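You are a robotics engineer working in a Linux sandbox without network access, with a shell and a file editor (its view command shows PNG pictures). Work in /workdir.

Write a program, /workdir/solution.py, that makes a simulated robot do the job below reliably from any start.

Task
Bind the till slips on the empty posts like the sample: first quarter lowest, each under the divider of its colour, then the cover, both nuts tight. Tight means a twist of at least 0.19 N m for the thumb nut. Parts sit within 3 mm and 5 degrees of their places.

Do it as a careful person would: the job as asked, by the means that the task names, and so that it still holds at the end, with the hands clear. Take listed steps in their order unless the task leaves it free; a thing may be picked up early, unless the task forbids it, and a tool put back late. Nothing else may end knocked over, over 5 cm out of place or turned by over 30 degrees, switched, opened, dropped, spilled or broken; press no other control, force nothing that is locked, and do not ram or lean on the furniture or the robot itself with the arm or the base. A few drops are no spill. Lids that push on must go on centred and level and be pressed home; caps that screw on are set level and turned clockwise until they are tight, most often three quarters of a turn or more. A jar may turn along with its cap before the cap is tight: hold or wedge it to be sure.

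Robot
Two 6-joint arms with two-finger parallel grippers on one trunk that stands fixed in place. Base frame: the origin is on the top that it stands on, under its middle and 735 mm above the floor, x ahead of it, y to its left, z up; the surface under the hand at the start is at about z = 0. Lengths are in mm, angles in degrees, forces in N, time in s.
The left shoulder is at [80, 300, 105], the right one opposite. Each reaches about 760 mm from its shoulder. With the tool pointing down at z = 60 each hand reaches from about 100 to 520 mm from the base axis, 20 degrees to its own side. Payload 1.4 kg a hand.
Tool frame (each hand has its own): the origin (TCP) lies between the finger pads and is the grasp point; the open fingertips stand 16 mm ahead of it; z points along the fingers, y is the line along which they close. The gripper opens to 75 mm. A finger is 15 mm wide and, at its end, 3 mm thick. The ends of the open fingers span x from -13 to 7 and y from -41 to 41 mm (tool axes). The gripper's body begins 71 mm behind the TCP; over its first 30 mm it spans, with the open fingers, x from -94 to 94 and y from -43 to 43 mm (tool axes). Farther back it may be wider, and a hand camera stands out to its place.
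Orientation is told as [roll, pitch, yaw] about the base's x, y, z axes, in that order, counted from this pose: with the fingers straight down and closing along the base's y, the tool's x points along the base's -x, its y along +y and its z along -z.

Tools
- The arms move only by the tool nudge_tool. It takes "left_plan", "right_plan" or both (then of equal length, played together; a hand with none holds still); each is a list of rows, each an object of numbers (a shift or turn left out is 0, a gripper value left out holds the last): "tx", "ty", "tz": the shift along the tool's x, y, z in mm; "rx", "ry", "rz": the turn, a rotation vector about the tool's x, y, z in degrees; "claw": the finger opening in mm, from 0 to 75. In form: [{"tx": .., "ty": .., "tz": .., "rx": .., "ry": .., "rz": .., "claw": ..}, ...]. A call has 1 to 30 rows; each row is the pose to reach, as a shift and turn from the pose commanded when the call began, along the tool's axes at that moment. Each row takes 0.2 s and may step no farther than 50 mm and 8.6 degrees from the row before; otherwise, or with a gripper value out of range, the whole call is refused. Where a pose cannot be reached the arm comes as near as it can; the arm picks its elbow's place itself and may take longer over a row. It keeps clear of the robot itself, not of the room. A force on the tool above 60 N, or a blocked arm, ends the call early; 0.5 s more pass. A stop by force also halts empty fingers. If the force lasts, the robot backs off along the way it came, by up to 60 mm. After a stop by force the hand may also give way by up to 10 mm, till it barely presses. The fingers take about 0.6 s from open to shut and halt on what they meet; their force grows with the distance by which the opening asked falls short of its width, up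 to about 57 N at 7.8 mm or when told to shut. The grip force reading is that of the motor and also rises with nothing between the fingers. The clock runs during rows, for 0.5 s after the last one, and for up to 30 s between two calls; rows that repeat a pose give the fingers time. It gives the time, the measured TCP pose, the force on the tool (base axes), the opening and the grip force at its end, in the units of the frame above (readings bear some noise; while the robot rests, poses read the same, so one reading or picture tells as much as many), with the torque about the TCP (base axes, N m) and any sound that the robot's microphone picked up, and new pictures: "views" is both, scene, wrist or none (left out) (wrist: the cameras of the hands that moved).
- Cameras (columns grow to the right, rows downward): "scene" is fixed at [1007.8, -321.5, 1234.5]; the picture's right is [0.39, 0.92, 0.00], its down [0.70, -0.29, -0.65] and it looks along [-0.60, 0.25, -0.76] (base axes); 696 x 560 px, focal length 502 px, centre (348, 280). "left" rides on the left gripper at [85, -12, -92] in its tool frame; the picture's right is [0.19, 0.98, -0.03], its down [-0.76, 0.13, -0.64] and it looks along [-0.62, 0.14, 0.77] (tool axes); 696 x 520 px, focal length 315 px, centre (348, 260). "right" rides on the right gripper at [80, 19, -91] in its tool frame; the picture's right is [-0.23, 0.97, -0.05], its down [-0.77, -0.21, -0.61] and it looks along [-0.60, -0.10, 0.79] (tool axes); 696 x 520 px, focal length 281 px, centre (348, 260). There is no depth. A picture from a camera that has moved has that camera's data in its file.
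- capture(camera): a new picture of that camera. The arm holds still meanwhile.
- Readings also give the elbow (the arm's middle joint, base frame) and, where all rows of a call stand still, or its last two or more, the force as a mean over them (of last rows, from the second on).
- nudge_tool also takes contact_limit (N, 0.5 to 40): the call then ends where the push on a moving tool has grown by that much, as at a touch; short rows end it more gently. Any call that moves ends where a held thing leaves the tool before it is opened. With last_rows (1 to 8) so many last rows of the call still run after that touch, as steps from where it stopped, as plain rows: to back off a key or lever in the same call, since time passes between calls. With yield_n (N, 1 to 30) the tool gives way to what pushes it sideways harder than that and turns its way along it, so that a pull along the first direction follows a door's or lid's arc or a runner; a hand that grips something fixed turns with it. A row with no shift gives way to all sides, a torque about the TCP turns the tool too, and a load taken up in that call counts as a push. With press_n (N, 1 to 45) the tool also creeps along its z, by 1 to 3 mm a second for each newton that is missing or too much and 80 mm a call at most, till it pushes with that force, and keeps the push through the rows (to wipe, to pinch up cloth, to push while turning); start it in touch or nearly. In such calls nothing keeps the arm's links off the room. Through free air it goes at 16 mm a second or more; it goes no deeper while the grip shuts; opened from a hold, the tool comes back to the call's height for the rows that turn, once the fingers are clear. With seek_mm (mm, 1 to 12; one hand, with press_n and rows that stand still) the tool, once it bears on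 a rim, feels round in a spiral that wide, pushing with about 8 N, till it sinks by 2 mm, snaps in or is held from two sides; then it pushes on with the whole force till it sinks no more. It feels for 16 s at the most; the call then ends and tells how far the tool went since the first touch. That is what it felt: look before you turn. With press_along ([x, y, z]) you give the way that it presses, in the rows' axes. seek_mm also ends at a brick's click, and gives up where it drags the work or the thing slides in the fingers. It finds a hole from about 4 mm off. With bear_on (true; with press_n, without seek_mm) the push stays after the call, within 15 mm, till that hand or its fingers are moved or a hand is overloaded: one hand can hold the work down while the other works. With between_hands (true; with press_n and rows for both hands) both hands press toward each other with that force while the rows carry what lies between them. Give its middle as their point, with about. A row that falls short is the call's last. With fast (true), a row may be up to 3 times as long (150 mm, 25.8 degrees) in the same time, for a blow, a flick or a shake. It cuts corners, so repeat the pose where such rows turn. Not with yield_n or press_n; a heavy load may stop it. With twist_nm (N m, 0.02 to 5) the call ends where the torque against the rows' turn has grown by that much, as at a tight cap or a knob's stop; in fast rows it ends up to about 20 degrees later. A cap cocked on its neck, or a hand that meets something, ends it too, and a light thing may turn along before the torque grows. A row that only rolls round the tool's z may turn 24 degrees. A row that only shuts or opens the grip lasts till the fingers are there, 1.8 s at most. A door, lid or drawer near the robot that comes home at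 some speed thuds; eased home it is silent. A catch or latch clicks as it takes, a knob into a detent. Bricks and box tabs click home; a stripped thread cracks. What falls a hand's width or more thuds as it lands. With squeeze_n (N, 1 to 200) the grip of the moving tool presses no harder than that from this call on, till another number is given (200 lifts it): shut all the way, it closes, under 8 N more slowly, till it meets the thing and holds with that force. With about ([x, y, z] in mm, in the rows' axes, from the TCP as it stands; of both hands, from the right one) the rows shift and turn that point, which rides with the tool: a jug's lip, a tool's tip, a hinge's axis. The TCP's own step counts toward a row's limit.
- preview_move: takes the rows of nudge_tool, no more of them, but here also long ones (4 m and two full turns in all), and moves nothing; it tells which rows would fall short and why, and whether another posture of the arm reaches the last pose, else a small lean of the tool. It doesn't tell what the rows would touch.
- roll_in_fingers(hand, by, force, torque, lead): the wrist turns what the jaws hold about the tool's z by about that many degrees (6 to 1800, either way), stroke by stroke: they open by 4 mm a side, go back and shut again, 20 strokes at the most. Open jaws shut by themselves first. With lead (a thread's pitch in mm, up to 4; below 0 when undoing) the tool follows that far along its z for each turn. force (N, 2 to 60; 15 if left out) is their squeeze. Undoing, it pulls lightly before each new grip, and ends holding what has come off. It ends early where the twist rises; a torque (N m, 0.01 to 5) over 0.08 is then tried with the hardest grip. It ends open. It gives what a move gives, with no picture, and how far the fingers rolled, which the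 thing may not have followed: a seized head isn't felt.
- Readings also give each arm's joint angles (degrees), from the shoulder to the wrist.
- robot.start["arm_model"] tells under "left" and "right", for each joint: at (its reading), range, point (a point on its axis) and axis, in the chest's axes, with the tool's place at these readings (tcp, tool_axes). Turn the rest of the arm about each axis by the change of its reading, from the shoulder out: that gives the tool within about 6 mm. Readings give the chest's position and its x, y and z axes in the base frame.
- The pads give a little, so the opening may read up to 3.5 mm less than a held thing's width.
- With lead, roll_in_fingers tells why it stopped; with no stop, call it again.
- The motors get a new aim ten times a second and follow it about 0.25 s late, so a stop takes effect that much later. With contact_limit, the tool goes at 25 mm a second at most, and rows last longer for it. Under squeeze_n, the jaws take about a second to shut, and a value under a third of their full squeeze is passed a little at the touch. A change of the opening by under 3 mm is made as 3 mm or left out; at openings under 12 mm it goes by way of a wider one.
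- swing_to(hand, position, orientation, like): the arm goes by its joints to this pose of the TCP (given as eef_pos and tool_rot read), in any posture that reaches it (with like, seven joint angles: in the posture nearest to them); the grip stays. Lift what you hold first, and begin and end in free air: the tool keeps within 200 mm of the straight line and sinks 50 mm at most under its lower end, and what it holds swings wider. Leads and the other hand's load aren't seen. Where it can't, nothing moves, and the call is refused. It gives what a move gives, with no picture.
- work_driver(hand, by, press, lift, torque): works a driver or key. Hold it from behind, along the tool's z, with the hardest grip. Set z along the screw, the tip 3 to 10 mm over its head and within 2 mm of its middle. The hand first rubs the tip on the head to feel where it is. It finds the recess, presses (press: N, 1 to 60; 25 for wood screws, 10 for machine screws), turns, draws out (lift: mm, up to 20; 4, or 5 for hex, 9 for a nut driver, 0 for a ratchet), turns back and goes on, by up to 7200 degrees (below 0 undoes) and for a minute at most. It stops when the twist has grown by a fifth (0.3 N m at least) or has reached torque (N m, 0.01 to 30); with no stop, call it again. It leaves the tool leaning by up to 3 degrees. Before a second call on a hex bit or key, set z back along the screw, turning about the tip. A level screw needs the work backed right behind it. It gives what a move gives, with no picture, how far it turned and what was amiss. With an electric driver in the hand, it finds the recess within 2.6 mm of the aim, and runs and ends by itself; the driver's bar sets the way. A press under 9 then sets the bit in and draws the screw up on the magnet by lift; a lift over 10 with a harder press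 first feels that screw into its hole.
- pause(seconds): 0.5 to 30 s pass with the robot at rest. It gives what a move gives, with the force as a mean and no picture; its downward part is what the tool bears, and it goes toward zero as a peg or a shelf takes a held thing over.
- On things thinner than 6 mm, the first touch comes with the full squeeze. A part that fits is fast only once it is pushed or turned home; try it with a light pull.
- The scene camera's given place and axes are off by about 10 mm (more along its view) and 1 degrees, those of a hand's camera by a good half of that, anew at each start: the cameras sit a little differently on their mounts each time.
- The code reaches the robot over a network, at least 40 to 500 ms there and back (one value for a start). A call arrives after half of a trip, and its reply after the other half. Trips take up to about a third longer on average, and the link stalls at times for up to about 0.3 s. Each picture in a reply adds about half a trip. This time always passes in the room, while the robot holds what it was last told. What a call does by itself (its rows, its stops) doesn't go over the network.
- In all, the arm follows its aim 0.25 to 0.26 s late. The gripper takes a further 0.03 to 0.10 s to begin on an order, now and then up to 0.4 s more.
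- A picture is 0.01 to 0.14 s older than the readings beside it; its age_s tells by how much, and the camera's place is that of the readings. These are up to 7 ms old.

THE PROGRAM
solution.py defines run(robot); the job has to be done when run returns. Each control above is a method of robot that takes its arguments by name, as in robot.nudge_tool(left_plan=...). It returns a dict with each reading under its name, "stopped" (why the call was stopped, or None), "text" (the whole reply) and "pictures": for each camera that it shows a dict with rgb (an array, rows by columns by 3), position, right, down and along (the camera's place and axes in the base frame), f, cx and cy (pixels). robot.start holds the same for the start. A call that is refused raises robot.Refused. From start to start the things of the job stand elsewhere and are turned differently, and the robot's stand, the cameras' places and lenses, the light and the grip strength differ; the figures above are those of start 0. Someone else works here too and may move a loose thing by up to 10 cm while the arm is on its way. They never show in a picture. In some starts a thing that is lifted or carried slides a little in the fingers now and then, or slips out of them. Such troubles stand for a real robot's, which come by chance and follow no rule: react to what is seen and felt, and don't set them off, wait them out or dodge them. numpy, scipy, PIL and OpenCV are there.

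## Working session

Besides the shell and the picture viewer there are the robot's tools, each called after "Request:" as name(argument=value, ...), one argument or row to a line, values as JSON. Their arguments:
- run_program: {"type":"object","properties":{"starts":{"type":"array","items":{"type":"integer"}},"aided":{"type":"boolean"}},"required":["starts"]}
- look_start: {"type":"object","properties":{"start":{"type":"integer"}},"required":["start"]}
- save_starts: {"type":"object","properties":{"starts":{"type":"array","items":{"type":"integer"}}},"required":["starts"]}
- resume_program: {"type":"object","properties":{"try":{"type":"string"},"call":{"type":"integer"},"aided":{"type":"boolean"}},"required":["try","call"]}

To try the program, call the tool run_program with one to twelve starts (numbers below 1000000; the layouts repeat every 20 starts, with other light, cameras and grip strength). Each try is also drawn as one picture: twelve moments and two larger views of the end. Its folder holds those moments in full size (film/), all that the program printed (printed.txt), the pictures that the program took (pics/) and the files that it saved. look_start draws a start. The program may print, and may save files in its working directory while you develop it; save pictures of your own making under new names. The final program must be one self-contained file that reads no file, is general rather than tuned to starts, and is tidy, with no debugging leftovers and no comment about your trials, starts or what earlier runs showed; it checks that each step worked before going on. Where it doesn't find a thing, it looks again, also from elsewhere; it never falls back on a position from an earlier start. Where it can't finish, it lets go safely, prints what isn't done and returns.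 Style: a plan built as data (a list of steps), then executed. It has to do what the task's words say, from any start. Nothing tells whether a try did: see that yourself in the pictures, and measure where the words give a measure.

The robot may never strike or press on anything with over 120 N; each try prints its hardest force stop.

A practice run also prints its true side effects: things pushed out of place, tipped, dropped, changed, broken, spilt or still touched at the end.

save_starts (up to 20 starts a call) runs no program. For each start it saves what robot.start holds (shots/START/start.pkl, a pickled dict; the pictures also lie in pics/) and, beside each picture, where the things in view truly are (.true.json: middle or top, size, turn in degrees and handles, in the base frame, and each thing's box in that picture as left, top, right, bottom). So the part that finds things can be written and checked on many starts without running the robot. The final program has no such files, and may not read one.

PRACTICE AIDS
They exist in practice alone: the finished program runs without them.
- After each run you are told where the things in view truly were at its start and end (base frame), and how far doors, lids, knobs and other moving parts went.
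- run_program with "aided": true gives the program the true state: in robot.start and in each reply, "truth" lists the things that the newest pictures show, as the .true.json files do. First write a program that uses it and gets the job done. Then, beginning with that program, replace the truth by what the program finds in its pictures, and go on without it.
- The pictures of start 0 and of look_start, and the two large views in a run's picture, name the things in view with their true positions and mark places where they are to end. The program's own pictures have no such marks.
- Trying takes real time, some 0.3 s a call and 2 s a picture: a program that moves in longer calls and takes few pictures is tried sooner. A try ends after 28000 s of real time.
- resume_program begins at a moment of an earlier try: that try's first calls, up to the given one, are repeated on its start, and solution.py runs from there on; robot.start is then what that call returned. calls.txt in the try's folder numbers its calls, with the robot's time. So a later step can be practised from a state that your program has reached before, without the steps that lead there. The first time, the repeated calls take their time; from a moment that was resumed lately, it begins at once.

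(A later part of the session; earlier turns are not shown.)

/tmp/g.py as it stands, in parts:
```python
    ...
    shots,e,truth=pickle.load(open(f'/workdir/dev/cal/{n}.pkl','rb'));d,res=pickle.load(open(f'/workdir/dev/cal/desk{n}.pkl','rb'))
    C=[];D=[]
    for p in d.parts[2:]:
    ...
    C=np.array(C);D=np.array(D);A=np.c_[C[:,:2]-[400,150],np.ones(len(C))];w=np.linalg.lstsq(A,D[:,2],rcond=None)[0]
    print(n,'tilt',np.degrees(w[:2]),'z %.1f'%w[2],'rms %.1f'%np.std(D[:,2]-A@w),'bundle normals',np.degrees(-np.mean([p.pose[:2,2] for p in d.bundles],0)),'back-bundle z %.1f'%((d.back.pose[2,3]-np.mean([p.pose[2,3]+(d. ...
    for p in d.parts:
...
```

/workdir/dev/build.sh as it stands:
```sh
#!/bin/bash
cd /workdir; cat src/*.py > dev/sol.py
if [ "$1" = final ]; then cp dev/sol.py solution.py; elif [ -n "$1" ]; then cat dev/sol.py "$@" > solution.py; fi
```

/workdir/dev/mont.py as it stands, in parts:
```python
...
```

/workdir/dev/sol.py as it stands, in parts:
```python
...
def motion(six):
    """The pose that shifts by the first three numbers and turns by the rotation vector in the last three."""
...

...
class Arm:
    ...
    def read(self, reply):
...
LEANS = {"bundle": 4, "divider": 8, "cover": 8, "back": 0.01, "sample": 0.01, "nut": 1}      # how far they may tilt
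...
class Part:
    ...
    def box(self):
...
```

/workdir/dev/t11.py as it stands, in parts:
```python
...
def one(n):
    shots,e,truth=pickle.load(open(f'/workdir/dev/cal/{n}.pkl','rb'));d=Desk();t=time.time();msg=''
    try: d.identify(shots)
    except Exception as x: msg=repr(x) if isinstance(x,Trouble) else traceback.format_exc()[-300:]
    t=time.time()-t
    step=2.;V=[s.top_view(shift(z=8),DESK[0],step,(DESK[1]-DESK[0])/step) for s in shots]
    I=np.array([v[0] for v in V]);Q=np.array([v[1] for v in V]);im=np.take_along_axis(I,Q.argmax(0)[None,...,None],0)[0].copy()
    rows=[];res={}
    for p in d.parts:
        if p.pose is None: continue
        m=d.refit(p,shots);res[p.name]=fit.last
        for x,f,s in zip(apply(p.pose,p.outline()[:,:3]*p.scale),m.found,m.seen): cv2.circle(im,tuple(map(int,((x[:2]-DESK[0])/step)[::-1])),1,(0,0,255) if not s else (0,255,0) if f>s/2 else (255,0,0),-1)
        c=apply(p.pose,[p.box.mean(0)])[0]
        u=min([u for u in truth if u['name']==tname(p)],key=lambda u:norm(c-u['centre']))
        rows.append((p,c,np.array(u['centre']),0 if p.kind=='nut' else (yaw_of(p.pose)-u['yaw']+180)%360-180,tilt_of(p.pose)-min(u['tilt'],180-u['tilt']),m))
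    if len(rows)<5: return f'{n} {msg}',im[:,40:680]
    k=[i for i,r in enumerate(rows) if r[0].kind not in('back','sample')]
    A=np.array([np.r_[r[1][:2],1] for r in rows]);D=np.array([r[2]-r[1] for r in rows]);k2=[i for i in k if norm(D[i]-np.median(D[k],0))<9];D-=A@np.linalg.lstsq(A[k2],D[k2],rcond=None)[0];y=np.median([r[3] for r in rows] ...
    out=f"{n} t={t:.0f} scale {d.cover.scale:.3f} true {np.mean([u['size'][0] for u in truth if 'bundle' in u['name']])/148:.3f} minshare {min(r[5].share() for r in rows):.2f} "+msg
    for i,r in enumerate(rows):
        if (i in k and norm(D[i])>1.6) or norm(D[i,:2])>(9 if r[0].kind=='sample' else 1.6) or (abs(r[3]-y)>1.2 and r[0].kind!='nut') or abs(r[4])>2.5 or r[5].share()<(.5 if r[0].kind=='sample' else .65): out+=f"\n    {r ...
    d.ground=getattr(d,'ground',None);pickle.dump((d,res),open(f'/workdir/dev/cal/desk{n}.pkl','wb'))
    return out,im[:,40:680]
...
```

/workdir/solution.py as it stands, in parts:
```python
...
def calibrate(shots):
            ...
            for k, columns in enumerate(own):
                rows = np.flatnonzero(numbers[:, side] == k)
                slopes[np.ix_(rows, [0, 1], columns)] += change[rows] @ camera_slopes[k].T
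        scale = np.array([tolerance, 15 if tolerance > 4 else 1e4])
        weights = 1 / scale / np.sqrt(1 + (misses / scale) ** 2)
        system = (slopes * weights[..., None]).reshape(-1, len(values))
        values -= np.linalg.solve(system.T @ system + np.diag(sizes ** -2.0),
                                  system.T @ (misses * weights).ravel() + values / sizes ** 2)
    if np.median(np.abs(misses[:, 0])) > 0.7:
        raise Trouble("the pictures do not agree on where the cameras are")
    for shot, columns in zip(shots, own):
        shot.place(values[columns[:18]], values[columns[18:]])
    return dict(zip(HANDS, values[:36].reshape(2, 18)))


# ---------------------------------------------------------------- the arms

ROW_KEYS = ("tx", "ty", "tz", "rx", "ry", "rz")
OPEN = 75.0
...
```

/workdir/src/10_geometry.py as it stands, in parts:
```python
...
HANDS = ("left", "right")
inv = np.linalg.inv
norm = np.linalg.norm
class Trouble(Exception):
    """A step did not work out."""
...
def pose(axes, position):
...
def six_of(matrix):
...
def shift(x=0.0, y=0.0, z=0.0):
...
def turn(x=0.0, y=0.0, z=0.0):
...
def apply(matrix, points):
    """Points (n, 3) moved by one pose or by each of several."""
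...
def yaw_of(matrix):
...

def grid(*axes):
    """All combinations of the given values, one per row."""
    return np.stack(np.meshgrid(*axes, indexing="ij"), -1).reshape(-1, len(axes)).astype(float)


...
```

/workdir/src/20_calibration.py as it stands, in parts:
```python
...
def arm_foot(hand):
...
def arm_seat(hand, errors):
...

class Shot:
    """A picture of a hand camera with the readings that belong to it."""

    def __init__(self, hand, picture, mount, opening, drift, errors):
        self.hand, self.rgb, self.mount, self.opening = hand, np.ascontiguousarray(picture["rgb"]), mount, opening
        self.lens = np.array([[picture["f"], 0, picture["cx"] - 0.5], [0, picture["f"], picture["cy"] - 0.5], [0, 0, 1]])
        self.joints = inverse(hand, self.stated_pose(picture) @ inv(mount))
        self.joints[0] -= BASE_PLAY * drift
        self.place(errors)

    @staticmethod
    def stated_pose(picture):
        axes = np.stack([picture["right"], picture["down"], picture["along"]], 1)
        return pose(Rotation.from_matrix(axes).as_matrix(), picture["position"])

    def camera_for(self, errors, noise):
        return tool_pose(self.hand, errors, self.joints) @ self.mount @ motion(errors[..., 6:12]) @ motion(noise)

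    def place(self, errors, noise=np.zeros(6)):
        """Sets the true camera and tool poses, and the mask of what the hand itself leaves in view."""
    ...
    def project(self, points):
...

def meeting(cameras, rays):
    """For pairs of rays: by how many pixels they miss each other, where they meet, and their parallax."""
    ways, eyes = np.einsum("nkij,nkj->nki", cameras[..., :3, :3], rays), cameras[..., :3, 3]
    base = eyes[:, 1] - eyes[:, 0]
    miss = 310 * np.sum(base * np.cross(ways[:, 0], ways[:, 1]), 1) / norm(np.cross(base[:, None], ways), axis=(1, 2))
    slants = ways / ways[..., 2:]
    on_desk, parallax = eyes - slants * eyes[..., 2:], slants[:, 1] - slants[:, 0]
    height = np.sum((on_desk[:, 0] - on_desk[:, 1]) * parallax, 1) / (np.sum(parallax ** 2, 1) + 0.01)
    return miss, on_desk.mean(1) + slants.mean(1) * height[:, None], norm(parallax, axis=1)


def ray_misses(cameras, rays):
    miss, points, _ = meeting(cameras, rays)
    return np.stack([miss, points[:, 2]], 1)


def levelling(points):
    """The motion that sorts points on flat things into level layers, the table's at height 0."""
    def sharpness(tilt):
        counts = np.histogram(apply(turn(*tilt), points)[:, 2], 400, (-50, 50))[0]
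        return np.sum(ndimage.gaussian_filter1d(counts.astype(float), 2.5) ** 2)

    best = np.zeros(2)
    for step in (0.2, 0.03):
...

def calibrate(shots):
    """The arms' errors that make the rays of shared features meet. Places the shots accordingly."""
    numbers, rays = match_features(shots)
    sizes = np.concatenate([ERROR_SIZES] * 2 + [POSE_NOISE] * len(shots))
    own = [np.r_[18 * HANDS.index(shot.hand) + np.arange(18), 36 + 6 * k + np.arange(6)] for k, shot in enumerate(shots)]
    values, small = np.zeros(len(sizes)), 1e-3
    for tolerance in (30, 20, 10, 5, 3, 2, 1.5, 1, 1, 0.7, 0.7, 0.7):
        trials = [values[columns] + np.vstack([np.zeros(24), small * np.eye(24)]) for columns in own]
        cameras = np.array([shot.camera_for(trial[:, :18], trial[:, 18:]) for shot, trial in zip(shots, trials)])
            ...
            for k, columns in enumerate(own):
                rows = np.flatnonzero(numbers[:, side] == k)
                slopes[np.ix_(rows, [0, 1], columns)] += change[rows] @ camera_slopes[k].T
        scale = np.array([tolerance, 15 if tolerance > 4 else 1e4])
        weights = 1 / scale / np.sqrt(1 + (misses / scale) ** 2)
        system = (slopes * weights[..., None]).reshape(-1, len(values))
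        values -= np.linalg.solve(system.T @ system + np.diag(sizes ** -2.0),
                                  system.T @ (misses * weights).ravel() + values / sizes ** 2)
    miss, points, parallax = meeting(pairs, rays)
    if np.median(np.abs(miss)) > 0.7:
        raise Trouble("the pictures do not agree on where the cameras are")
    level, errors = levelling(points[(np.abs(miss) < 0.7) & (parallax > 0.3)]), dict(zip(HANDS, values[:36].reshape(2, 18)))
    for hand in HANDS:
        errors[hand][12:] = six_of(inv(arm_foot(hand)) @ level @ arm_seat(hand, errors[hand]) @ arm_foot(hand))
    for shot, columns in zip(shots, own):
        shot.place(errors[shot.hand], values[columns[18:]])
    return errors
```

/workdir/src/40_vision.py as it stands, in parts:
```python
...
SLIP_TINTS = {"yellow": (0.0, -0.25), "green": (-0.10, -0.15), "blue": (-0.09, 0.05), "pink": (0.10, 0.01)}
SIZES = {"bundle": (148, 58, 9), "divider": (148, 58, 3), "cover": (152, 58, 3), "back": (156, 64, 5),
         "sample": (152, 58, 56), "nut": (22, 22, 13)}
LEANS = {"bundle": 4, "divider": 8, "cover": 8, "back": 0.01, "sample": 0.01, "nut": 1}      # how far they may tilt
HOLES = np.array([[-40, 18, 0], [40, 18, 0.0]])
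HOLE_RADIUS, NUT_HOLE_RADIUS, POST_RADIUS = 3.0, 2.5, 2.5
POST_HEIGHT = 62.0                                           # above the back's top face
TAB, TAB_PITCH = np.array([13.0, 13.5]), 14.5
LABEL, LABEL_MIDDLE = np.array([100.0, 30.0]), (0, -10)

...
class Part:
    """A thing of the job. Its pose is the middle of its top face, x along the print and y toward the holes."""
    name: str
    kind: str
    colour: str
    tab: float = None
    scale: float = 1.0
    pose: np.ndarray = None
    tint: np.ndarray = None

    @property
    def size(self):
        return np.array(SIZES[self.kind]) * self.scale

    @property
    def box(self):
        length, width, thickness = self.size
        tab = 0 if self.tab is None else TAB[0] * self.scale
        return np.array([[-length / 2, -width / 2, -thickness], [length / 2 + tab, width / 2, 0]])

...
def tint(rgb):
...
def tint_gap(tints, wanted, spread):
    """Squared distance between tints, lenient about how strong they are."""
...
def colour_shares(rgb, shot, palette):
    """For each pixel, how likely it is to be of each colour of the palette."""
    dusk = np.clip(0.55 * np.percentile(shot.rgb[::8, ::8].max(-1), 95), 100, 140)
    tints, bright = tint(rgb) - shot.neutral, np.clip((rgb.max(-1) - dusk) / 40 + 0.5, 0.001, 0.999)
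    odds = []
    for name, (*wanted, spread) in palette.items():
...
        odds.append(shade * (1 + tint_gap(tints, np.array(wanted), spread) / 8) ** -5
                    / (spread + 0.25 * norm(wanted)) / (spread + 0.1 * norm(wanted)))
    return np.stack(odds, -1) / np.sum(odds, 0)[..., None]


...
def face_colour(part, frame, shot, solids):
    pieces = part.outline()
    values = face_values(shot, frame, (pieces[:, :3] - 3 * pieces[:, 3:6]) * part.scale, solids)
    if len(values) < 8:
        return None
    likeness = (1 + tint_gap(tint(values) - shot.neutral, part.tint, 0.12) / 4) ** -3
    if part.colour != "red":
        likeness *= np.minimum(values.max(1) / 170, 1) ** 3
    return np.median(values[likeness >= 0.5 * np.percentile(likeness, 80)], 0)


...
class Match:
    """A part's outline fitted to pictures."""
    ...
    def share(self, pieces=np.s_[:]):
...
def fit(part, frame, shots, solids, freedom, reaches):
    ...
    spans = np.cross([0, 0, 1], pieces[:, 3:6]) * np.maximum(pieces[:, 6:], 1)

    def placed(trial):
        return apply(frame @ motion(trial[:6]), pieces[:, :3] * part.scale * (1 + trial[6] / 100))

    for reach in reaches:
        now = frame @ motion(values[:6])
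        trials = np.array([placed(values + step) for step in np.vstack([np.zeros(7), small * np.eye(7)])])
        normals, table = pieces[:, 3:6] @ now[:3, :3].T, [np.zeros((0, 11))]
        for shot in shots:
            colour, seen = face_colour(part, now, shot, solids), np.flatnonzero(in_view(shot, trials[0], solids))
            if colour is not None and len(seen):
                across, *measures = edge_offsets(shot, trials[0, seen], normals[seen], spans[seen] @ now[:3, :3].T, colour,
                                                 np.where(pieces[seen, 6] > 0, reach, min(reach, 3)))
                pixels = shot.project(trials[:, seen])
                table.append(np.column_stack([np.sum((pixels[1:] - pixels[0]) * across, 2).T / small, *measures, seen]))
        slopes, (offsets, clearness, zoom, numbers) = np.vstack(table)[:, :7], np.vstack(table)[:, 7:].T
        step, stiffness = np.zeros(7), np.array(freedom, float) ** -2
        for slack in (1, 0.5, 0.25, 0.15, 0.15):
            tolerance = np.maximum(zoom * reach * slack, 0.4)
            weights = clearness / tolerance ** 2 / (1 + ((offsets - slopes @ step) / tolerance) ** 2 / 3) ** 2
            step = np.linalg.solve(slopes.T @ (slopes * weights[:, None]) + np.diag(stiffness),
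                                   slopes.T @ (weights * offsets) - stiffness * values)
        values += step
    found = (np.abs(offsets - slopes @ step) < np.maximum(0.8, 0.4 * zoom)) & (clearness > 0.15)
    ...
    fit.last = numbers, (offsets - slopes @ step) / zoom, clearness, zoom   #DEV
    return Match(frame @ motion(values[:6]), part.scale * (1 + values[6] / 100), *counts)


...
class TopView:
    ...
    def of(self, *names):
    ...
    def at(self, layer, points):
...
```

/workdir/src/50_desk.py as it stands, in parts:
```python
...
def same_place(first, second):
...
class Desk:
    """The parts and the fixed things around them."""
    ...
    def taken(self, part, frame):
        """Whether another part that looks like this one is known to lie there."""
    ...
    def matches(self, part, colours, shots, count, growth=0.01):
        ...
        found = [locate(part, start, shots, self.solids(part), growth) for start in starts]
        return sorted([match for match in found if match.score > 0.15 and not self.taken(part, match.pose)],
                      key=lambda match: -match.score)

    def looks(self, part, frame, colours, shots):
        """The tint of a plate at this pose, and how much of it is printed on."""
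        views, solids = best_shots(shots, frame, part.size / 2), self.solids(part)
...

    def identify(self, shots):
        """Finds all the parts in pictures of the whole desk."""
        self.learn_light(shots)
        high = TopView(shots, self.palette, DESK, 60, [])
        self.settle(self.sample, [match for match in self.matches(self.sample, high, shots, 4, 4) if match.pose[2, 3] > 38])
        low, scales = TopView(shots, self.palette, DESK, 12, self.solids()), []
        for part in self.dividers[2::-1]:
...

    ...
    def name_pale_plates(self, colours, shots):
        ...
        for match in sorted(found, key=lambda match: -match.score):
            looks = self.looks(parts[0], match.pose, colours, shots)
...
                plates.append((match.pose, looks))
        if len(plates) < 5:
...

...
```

```bash
cd /workdir && python3 - <<'E'
s=open('src/20_calibration.py').read()
a=s.index('def meeting');b=s.index('def calibrate')
s=s[:a]+'''def ray_misses(cameras, rays):
    """For pairs of rays: by how many pixels they miss each other, and the height at which they meet."""
    ways, eyes = np.einsum("nkij,nkj->nki", cameras[..., :3, :3], rays), cameras[..., :3, 3]
    base = eyes[:, 1] - eyes[:, 0]
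    miss = 310 * np.sum(base * np.cross(ways[:, 0], ways[:, 1]), 1) / norm(np.cross(base[:, None], ways), axis=(1, 2))
    slants = ways / ways[..., 2:]
    on_desk, parallax = eyes - slants * eyes[..., 2:], slants[:, 1] - slants[:, 0]
    height = np.sum((on_desk[:, 0] - on_desk[:, 1]) * parallax, 1) / (np.sum(parallax ** 2, 1) + 0.05)
    return np.stack([miss, height], 1)


'''+s[b:]
a=s.index('    miss, points, parallax = meeting')
s=s[:a]+'''    if np.median(np.abs(misses[:, 0])) > 0.7:
        raise Trouble("the pictures do not agree on where the cameras are")
    errors = {hand: reseated(hand, row, shift(z=9 - np.median(misses[:, 1])))
              for hand, row in zip(HANDS, values[:36].reshape(2, 18))}
    for shot, columns in zip(shots, own):
        shot.place(errors[shot.hand], values[columns[18:]])
    return errors


'''
s=s.replace('''class Shot:''','''def reseated(hand, errors, change):
    """The same errors for a base frame in which everything is moved by the change."""
    return np.r_[errors[:12], six_of(inv(arm_foot(hand)) @ change @ arm_seat(hand, errors) @ arm_foot(hand))]


class Shot:''')
open('src/20_calibration.py','w').write(s)
s=open('src/50_desk.py').read()
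s=s.replace("DESK, 60, [])","DESK, 56, [])").replace("DESK, 12, self","DESK, 9, self")
s=s.replace('''    @staticmethod
    def settle''','''    def level(self):
        """Moves the base frame so that the pad, on which most things stand, is level at height 0. Gives that change."""
        feet = np.vstack([apply(part.pose, grid(part.box[:, 0] / 2, [0], part.box[:1, 2]))
                          for part in [self.sample, self.back] * 2 + self.bundles + self.nuts])
        tilts = turn(*grid(*[np.arange(-2.5, 2.5, 0.04)] * 2).T)
        heights = apply(tilts, feet)[..., 2]
        pad = heights[:, :8].mean(1)
        best = np.argmax(np.sum(1 / (1 + ((heights - pad[:, None]) / 0.8) ** 2), 1))
        change = shift(z=-pad[best]) @ tilts[best]
        for part in self.parts:
            part.pose = change @ part.pose if LEANS[part.kind] > 1 else upright(change @ part.pose)
        return change

    @staticmethod
    def settle''').replace('''apply(part.pose, grid(part.box[:, 0] / 2, [0], part.box[:1, 2]))''','''apply(part.pose, grid(part.box[:, 0] / 2 * (part.kind == "bundle"), [0], part.box[:1, 2]))''')
open('src/50_desk.py','w').write(s)
s=open('src/10_geometry.py').read()
s=s.replace('''def grid(''','''def upright(matrix):
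    return pose(turn(z=yaw_of(matrix))[..., :3, :3], matrix[..., :3, 3])


def grid(''')
open('src/10_geometry.py','w').write(s)
s=open('dev/t11.py').read()
s=s.replace("    d.ground=getattr","    if not msg: d.change=d.level()\n    d.ground=getattr")
open('dev/t11.py','w').write(s)
E
sed -i 's/^    C=\[\];D=\[\]/    C=[];D=[]\n    if d.nuts[1].pose is None: continue/' /tmp/g.py; sed -i "s/'back-bundle z %.1f'%((d.back.pose.*$/'feet',np.array([p.pose[2,3]-p.size[2] for p in [d.sample,d.back]+d.bundles+d.nuts]).round(1))/; s/'bundle normals',np.degrees(-np.mean(\[p.pose\[:2,2\] for p in d.bundles\],0)),//" /tmp/g.py
dev/build.sh; python3 dev/cal_all.py >/dev/null; python3 dev/t11.py | cut -c1-200 | grep -v 'minshare [0-9.]* $';python3 /tmp/g.py
```

```text
    green bundle [-0.1 -1.8  0.5] yaw -0.2 tilt 0.0 share 0.97
    green bundle [-0.   0.3  1.7] yaw 0.0 tilt 0.9 share 0.95
    yellow bundle [-0.5 -1.5  1.9] yaw -0.1 tilt 0.9 share 1.00
    green bundle [-1.2 -0.5  2.1] yaw -0.3 tilt 0.1 share 1.00
    pink bundle [-0.5 -0.9  1.8] yaw 0.0 tilt 0.9 share 1.00
    second nut [-0.8 -0.3  1.5] yaw 2.0 tilt 0.5 share 0.86
    green divider [ 0.8 -1.9  0.9] yaw 0.0 tilt 0.2 share 0.96
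    green bundle [-0.4  2.  -0.7] yaw -0.7 tilt 0.1 share 0.99
100 tilt [ 0.13 -0.01] z -3.8 rms 0.2 feet [ 0.8 -0.9 -0.1 -0.4  0.1  0.1  0.4 -3.5]
101 tilt [ 0.29 -0.03] z 4.9 rms 0.2 feet [ 0.9 -0.9 -0.1 -0.3 -0.3 -0.   0.4 -0.1]
102 tilt [1.28 0.  ] z 1.9 rms 0.3 feet [-0.1  0.   1.   1.   2.4  0.8 -0.2 -0. ]
103 tilt [ 0.46 -0.36] z 5.1 rms 0.3 feet [ 0.1 -0.1 -0.5 -3.1  1.7 -0.2  0.   1. ]
104 tilt [ 0.09 -0.26] z 3.5 rms 0.3 feet [ 0.3 -0.3  0.5 -2.3 -1.4 -1.3  0.2 -0.1]
105 tilt [ 0.39 -0.15] z -3.7 rms 0.3 feet [ 0.5 -0.5  0.2 -2.4 -0.4  0.2 -0.1  0.5]
106 tilt [ 0.22 -0.2 ] z 4.9 rms 0.3 feet [ 0.3 -0.3  0.3 -3.2 -1.4 -1.   0.2 -0.1]
107 tilt [ 1.06 -0.34] z 0.6 rms 0.4 feet [-0.  -0.   0.2  1.1  2.7  2.1  0.1 -0.6]
108 tilt [ 0.66 -0.39] z 6.0 rms 0.4 feet [-0.  -0.  -0.9 -0.4  1.7  0.6 -1.3 -0.1]
109 tilt [ 0.32 -0.03] z -2.7 rms 0.2 feet [ 0.9 -0.9 -0.3 -0.4 -0.2 -0.2  0.3  0.1]
110 tilt [ 0.83 -0.32] z 0.6 rms 0.2 feet [ 0.  -0.   0.7  2.3 -0.6  0.   2.7 -0.1]
111 tilt [ 0.3  -0.42] z -1.4 rms 0.3 feet [ 0.1 -0.1  0.3 -1.8  2.2 -0.4  0.6  1. ]
112 tilt [ 0.63 -0.37] z -0.7 rms 0.4 feet [ 0.2 -0.2 -1.   2.6 -0.  -0.3 -1.1  0.5]
113 tilt [ 0.89 -0.45] z -3.8 rms 0.3 feet [ 0.  -0.1  2.6 -2.1  0.1  1.2  2.7 -0.2]
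114 tilt [-0.18 -0.33] z -0.6 rms 0.2 feet [ 0.1 -0.1 -1.2 -3.8 -2.3 -1.4  0.1  0.1]
115 tilt [0.19 0.04] z 4.1 rms 0.4 feet [ 0.7 -0.8 -0.2 -0.5  0.2  0.2  0.  -0.1]
116 tilt [ 0.71 -0.11] z -0.0 rms 0.4 feet [ 0.1 -0.2 -0.6 -1.6  1.2 -0.6 -1.5  0.2]
117 tilt [ 0.61 -0.04] z 4.2 rms 0.3 feet [ 0.3 -0.3  0.1 -1.   0.2 -0.2  0.3 -2.4]
118 tilt [-0.12 -0.52] z -5.0 rms 0.2 feet [ 0.1 -0.1 -2.5 -3.6 -1.2  0.7 -0.2 -0. ]
119 tilt [ 0.13 -0.51] z 5.7 rms 0.2 feet [ 0.  -0.   2.6 -2.  -1.  -0.1  1.2 -2.5]
{('sample', '[1. 0.]'): -0.16, ('sample', '[0. 1.]'): -0.01, ('sample', '[-1.  0.]'): -0.12, ('sample', '[ 0. -1.]'): -0.3, ('sample', 'label [-1.  0.]'): -0.33, ('sample', 'label [ 0. -1.]'): -0.17, ('sample', 'label [1. 0.]'): -0.27, ('sample', 'label [0. 1.]'): -0.35, ('back', '[1. 0.]'): -0.29, ('back', '[0. 1.]'): -0.48, ('back', '[-1.  0.]'): -0.25, ('back', '[ 0. -1.]'): -0.25, ('divider', '[1. 0.]'): -0.03, ('divider', '[0. 1.]'): 0.01, ('divider', '[-1.  0.]'): -0.04, ('divider', '[ 0. -1.]'): -0.01, ('divider', 'label [ 0. -1.]'): 0.07, ('divider', 'hole'): -0.24, ('divider', 'label [0. 1.]'): -0.1, ('bundle', '[1. 0.]'): 0.0, ('bundle', '[0. 1.]'): 0.05, ('bundle', '[-1.  0.]'): -0.0, ('bundle', '[ 0. -1.]'): 0.04, ('bundle', 'hole'): -0.15, ('cover', '[1. 0.]'): -0.14, ('cover', '[0. 1.]'): -0.11, ('cover', '[-1.  0.]'): -0.18, ('cover', '[ 0. -1.]'): -0.2, ('cover', 'label [ 0. -1.]'): -0.37, ('cover', 'label [1. 0.]'): -0.39, ('cover', 'label [0. 1.]'): -0.42, ('cover', 'hole'): -0.33, ('nut', 'rim'): -0.0, ('nut', 'hole'): -0.19, ('cover', 'label [-1.  0.]'): -0.41}
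```

```bash
cd /workdir && python3 - <<'E'
s=open('src/40_vision.py').read()
s=s.replace('"back": (156, 64, 5)','"back": (155.5, 63.4, 4.5)').replace('(152, 58, 56)','(151.7, 57.7, 57.3)').replace('(152, 58, 3)','(151.7, 57.7, 3)').replace('= 3.0, 2.5, 2.5','= 3.2, 2.7, 2.5').replace('[100.0, 30.0]','[100.8, 30.8]')
open('src/40_vision.py','w').write(s)
E
dev/build.sh; python3 dev/t11.py | cut -c1-200 | grep Trouble;python3 /tmp/g.py | cut -c1-100
```

```text
100 tilt [0.07 0.06] z -3.9 rms 0.2 feet [-0.   0.  -0.2 -0.1  0.3 -0.2  0.3 -3.7]
101 tilt [0.26 0.  ] z 4.9 rms 0.2 feet [-0.1  0.1 -0.  -0.1 -0.1 -0.1  0.3 -0.2]
102 tilt [0.59 0.24] z 0.4 rms 0.3 feet [-0.1  0.1  0.7  1.2 -0.3  0.  -0.7 -2.7]
103 tilt [0.61 0.12] z 3.7 rms 0.3 feet [ 0.1 -0.1 -0.1 -0.6  0.2  2.  -0.5 -0.1]
104 tilt [0.32 0.07] z 2.9 rms 0.3 feet [-0.   0.   0.   0.1 -0.5  0.2 -0.1  0. ]
105 tilt [0.39 0.05] z -4.4 rms 0.3 feet [-0.4  0.4  0.  -1.3 -0.1 -0.8 -0.9 -0.1]
106 tilt [0.39 0.15] z 4.6 rms 0.3 feet [-0.2  0.2 -0.8 -0.7 -0.  -0.2 -0.1  0.2]
107 tilt [0.26 0.01] z -0.9 rms 0.4 feet [-0.3  0.3  0.1 -0.  -0.2 -0.1 -3.3 -3.3]
108 tilt [0.59 0.05] z 5.0 rms 0.4 feet [ 0.  -0.  -0.2  1.6 -0.2  0.2 -0.9 -2.8]
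109 tilt [ 0.26 -0.1 ] z -3.0 rms 0.9 feet [-0.1  0.1 -0.5 -0.2 -0.6  0.1  0.   0.1]
110 tilt [0.27 0.16] z -0.1 rms 0.2 feet [-0.2  0.2 -0.2 -1.1  0.3 -0.1  0.  -4.1]
111 tilt [0.22 0.01] z -1.1 rms 0.3 feet [-0.1  0.1  0.3 -0.4 -0.5  0.1 -0.   0.3]
112 tilt [ 0.28 -0.01] z -2.0 rms 0.4 feet [-0.   0.   0.3  0.3 -0.7 -0.1 -1.  -0.8]
113 tilt [0.42 0.02] z -3.6 rms 0.2 feet [-0.1  0.1 -0.4 -0.8  0.1 -0.1  0.2 -2.9]
114 tilt [0.35 0.15] z -1.5 rms 0.2 feet [-0.1  0.1 -1.1  0.2  0.1  0.  -0.2 -1.1]
115 tilt [0.22 0.16] z 4.2 rms 0.4 feet [-0.2  0.2  0.1  0.1  0.2 -0.3 -0.2 -0.1]
116 tilt [0.6  0.12] z -0.7 rms 0.4 feet [-0.1  0.1 -0.  -0.4  0.  -0.4 -1.3 -0. ]
117 tilt [0.61 0.15] z 4.0 rms 0.2 feet [-0.5  0.5  0.2  0.1 -0.6  0.3 -0.3 -3.2]
118 tilt [0.32 0.04] z -3.5 rms 0.2 feet [ 0.  -0.  -0.  -0.1  0.  -0.2 -0.3  0.1]
119 tilt [0.25 0.09] z 3.8 rms 0.2 feet [-0.2  0.1 -0.2  0.6  0.1  0.1 -0.2 -3.9]
{('sample', '[1. 0.]'): -0.02, ('sample', '[0. 1.]'): 0.1, ('sample', '[-1.  0.]'): 0.01, ('sample',
```

```bash
cd /workdir && sed -i 's/63.4, 4.5)/63.4, 3.8)/; s/57.7, 57.3)/57.7, 56.3)/; s/POST_HEIGHT = 62.0/POST_HEIGHT = 63.0/' src/40_vision.py && dev/build.sh; python3 dev/t11.py | cut -c1-200 | grep -B1 '^ \|Trouble';python3 /tmp/g.py | cut -c1-23 | tr '\n' ' '
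```

```text
105 t=21 scale 1.033 true 1.034 minshare 0.66 
    green bundle [ 0.  -1.8  0.5] yaw -0.2 tilt 0.0 share 0.97
--
109 t=21 scale 1.048 true 1.054 minshare 0.57 
    pink divider [-231.1 -673.8    3.6] yaw -161.4 tilt -1.8 share 0.97
    yellow bundle [83.3  7.3  0.1] yaw 0.5 tilt 1.0 share 0.72
    pink bundle [ 3.7 99.4 -0.1] yaw -176.6 tilt 1.1 share 0.99
    cover [229.1  65.7  -1.5] yaw -16.4 tilt 2.9 share 0.63
--
115 t=20 scale 0.984 true 0.980 minshare 0.59 
    green bundle [-0.   0.3  1.7] yaw 0.0 tilt 0.9 share 0.96
116 t=20 scale 1.060 true 1.061 minshare 0.60 
    yellow bundle [-0.4 -1.6  1.6] yaw -0.0 tilt 0.9 share 0.99
    green bundle [-1.1 -0.7  1.7] yaw -0.3 tilt 0.1 share 1.00
    pink bundle [-0.4 -1.   1.7] yaw 0.0 tilt 0.9 share 1.00
    second nut [-0.8 -0.4  1.4] yaw 2.0 tilt 0.4 share 0.86
--
119 t=18 scale 0.954 true 0.953 minshare 0.60 
    green divider [ 0.8 -1.9  0.9] yaw 0.0 tilt 0.1 share 0.96
    green bundle [-0.4  1.9 -0.8] yaw -0.6 tilt 0.1 share 0.98
100 tilt [0.39 0.06] z  101 tilt [0.5 0. ] z 4. 102 tilt [0.91 0.28] z  103 tilt [ 0.81 -0.  ]  104 tilt [0.6  0.03] z  105 tilt [0.79 0.17] z  106 tilt [0.67 0.15] z  107 tilt [0.66 0.05] z  108 tilt [0.83 0.01] z  109 tilt [ 0.54 -0.14]  110 tilt [0.59 0.16] z  111 tilt [ 0.62 -0.03]  112 tilt [ 0.64 -0.01]  113 tilt [ 0.7  -0.02]  114 tilt [0.67 0.11] z  115 tilt [0.62 0.12] z  116 tilt [0.88 0.12] z  117 tilt [0.97 0.11] z  118 tilt [ 0.64 -0.  ]  119 tilt [0.49 0.05] z  {('sample', '[1. 0.]'): 
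```

```bash
cd /workdir && sed -i 's/63.4, 3.8)/63.4, 5.1)/; s/57.7, 56.3)/57.7, 58.2)/; s/POST_HEIGHT = 63.0/POST_HEIGHT = 62.0/' src/40_vision.py && python3 - <<'E'
s=open('src/40_vision.py').read()
s=s.replace('''    scale: float
    seen: np''','''    scale: float
    tint: np.ndarray
    seen: np''')
s=s.replace('''        normals, table = pieces[:, 3:6] @ now[:3, :3].T, [np.zeros((0, 11))]''','''        normals, table, tints = pieces[:, 3:6] @ now[:3, :3].T, [np.zeros((0, 11))], [(*part.tint, 1e-6)]''')
s=s.replace('''                pixels = shot.project(trials[:, seen])
''','''                pixels = shot.project(trials[:, seen])
                tints.append((*(tint(colour) - shot.neutral), len(seen) * (0.1 if colour.max() > 250 else 1)))
''')
s=s.replace('''    return Match(frame @ motion(values[:6]), part.scale * (1 + values[6] / 100), *counts)''','''    mean_tint = np.average(np.array(tints)[:, :2], 0, np.array(tints)[:, 2])
    return Match(frame @ motion(values[:6]), part.scale * (1 + values[6] / 100), mean_tint, *counts)''')
open('src/40_vision.py','w').write(s)
s=open('src/50_desk.py').read()
a=s.index('    def looks');b=s.index('    def identify')
s=s[:a]+s[b:]
s=s.replace('''        return sorted([match for match in found if match.score > 0.15 and not self.taken(part, match.pose)],
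                      key=lambda match: -match.score)''','''        spread = 0.15 if part.kind in ("bundle", "nut") else 0.07
        return sorted([match for match in found if match.score > 0.1 and match.share() > 0.45 and not self.taken(part, match.pose)
                       and tint_gap(match.tint, part.tint, spread) < 6], key=lambda match: -match.score)''')
s=s.replace('''            looks = self.looks(parts[0], match.pose, colours, shots)
            if norm(looks[:2]) < 0.5 and not any(same_place(match.pose, frame) for frame, _ in plates):
                plates.append((match.pose, looks))''','''            spots = apply(match.pose, grid([-55, -45, -35, 35, 45, 55], [-15, -5, 5], [0]) * match.scale)
            bare = colours.at(colours.of("pale", "pink", "cream", "table"), spots) + 1e-6
            if not any(same_place(match.pose, frame) for frame, _ in plates):
                plates.append((match.pose, np.r_[match.tint, np.average(colours.at(colours.of("print"), spots), weights=bare)]))''')
open('src/50_desk.py','w').write(s)
E
dev/build.sh; python3 dev/t11.py | cut -c1-200 | grep -B1 '^ \|Trouble';python3 /tmp/g.py | cut -c1-23 | tr '\n' ' '
```

```text
105 t=22 scale 1.033 true 1.034 minshare 0.66 
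    green bundle [ 0.  -1.8  0.5] yaw -0.2 tilt 0.0 share 0.97
--
109 t=20 scale 1.048 true 1.054 minshare 0.57 
    pink divider [-231.1 -673.8    3.6] yaw -161.4 tilt -1.8 share 0.97
    yellow bundle [83.3  7.3  0.1] yaw 0.5 tilt 1.0 share 0.72
    pink bundle [ 3.7 99.4 -0.1] yaw -176.6 tilt 1.1 share 0.99
    cover [229.1  65.7  -1.5] yaw -16.4 tilt 2.9 share 0.63
--
115 t=20 scale 0.984 true 0.980 minshare 0.59 
    green bundle [-0.   0.3  1.7] yaw 0.0 tilt 0.9 share 0.96
116 t=20 scale 1.060 true 1.061 minshare 0.60 
    yellow bundle [-0.4 -1.6  1.6] yaw -0.0 tilt 0.9 share 0.99
    green bundle [-1.1 -0.7  1.7] yaw -0.3 tilt 0.1 share 1.00
    pink bundle [-0.4 -1.   1.7] yaw 0.0 tilt 0.9 share 1.00
    second nut [-0.8 -0.4  1.4] yaw 2.0 tilt 0.4 share 0.86
--
119 t=18 scale 0.954 true 0.953 minshare 0.60 
    green divider [ 0.8 -1.9  0.9] yaw 0.0 tilt 0.1 share 0.96
    green bundle [-0.4  1.9 -0.8] yaw -0.6 tilt 0.1 share 0.98
100 tilt [-0.25  0.06]  101 tilt [0.02 0.  ] z  102 tilt [0.27 0.2 ] z  103 tilt [0.21 0.08] z  104 tilt [0.16 0.15] z  105 tilt [0.03 0.05] z  106 tilt [0.11 0.11] z  107 tilt [-0.02  0.05]  108 tilt [0.31 0.09] z  109 tilt [ 0.02 -0.1 ]  110 tilt [0.03 0.08] z  111 tilt [-0.22  0.09]  112 tilt [ 0.   -0.01]  113 tilt [0.18 0.06] z  114 tilt [0.07 0.15] z  115 tilt [-0.18  0.24]  116 tilt [0.28 0.12] z  117 tilt [0.21 0.11] z  118 tilt [0.04 0.04] z  119 tilt [0.05 0.13] z  {('sample', '[1. 0.]'): 
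```

```bash
cd /workdir && python3 - <<'E'
s=open('src/40_vision.py').read()
s=s.replace('''    odds = []
    for name, (*wanted, spread) in palette.items():
        shade = 1 - bright if name == "pad" else bright if name in ("pale", "pink", "cream", "table") else 1
        odds.append(shade * (1''','''    shades = dict.fromkeys(("pale", "pink", "cream", "table"), bright)
    shades.update(pad=1 - bright, red=np.clip((0.8 * dusk - rgb[..., 1]) / 40 + 0.5, 0.001, 1))
    odds = []
    for name, (*wanted, spread) in palette.items():
        odds.append(shades.get(name, 1) * (1''')
s=s.replace('''    if part.colour != "red":
        likeness *= np.minimum(values.max(1) / 170, 1) ** 3
''','''    if part.colour != "red":
        likeness *= np.minimum(values.max(1) / 170, 1) ** 3
''')
open('src/40_vision.py','w').write(s)
s=open('src/50_desk.py').read()
s=s.replace('''        spread = 0.15 if part.kind in ("bundle", "nut") else 0.07
        return sorted([match for match in found if match.score > 0.1 and match.share() > 0.45 and not self.taken(part, match.pose)
                       and tint_gap(match.tint, part.tint, spread) < 6], key=lambda match: -match.score)''','''        return sorted([match for match in found if match.score > 0.1 and match.share() > 0.45
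                       and match.suits(part) and not self.taken(part, match.pose)], key=lambda match: -match.score)''')
open('src/50_desk.py','w').write(s)
s=open('src/40_vision.py').read()
s=s.replace('''    @property
    def score(self):''','''    def suits(self, part):
        if part.colour == "red":
            return self.tint[0] > 0.37
        return tint_gap(self.tint, part.tint, 0.07 if part.kind == "divider" else 0.15) < 6

    @property
    def score(self):''')
open('src/40_vision.py','w').write(s)
E
dev/build.sh; python3 dev/t11.py | cut -c1-200 | grep -B1 '^ \|Trouble'
```

```text
105 t=21 scale 1.033 true 1.034 minshare 0.66 
    green bundle [ 0.  -1.8  0.5] yaw -0.2 tilt 0.0 share 0.97
--
115 t=19 scale 0.984 true 0.980 minshare 0.59 
    green bundle [-0.   0.3  1.7] yaw 0.0 tilt 0.9 share 0.96
116 t=20 scale 1.060 true 1.061 minshare 0.60 
    yellow bundle [-0.4 -1.6  1.6] yaw -0.0 tilt 0.9 share 0.99
    green bundle [-1.1 -0.7  1.7] yaw -0.3 tilt 0.1 share 1.00
    pink bundle [-0.4 -1.   1.7] yaw 0.0 tilt 0.9 share 1.00
    second nut [-0.8 -0.4  1.4] yaw 2.0 tilt 0.4 share 0.86
--
119 t=18 scale 0.954 true 0.953 minshare 0.60 
    green divider [ 0.8 -1.9  0.9] yaw 0.0 tilt 0.1 share 0.96
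    green bundle [-0.4  1.9 -0.8] yaw -0.6 tilt 0.1 share 0.98
```

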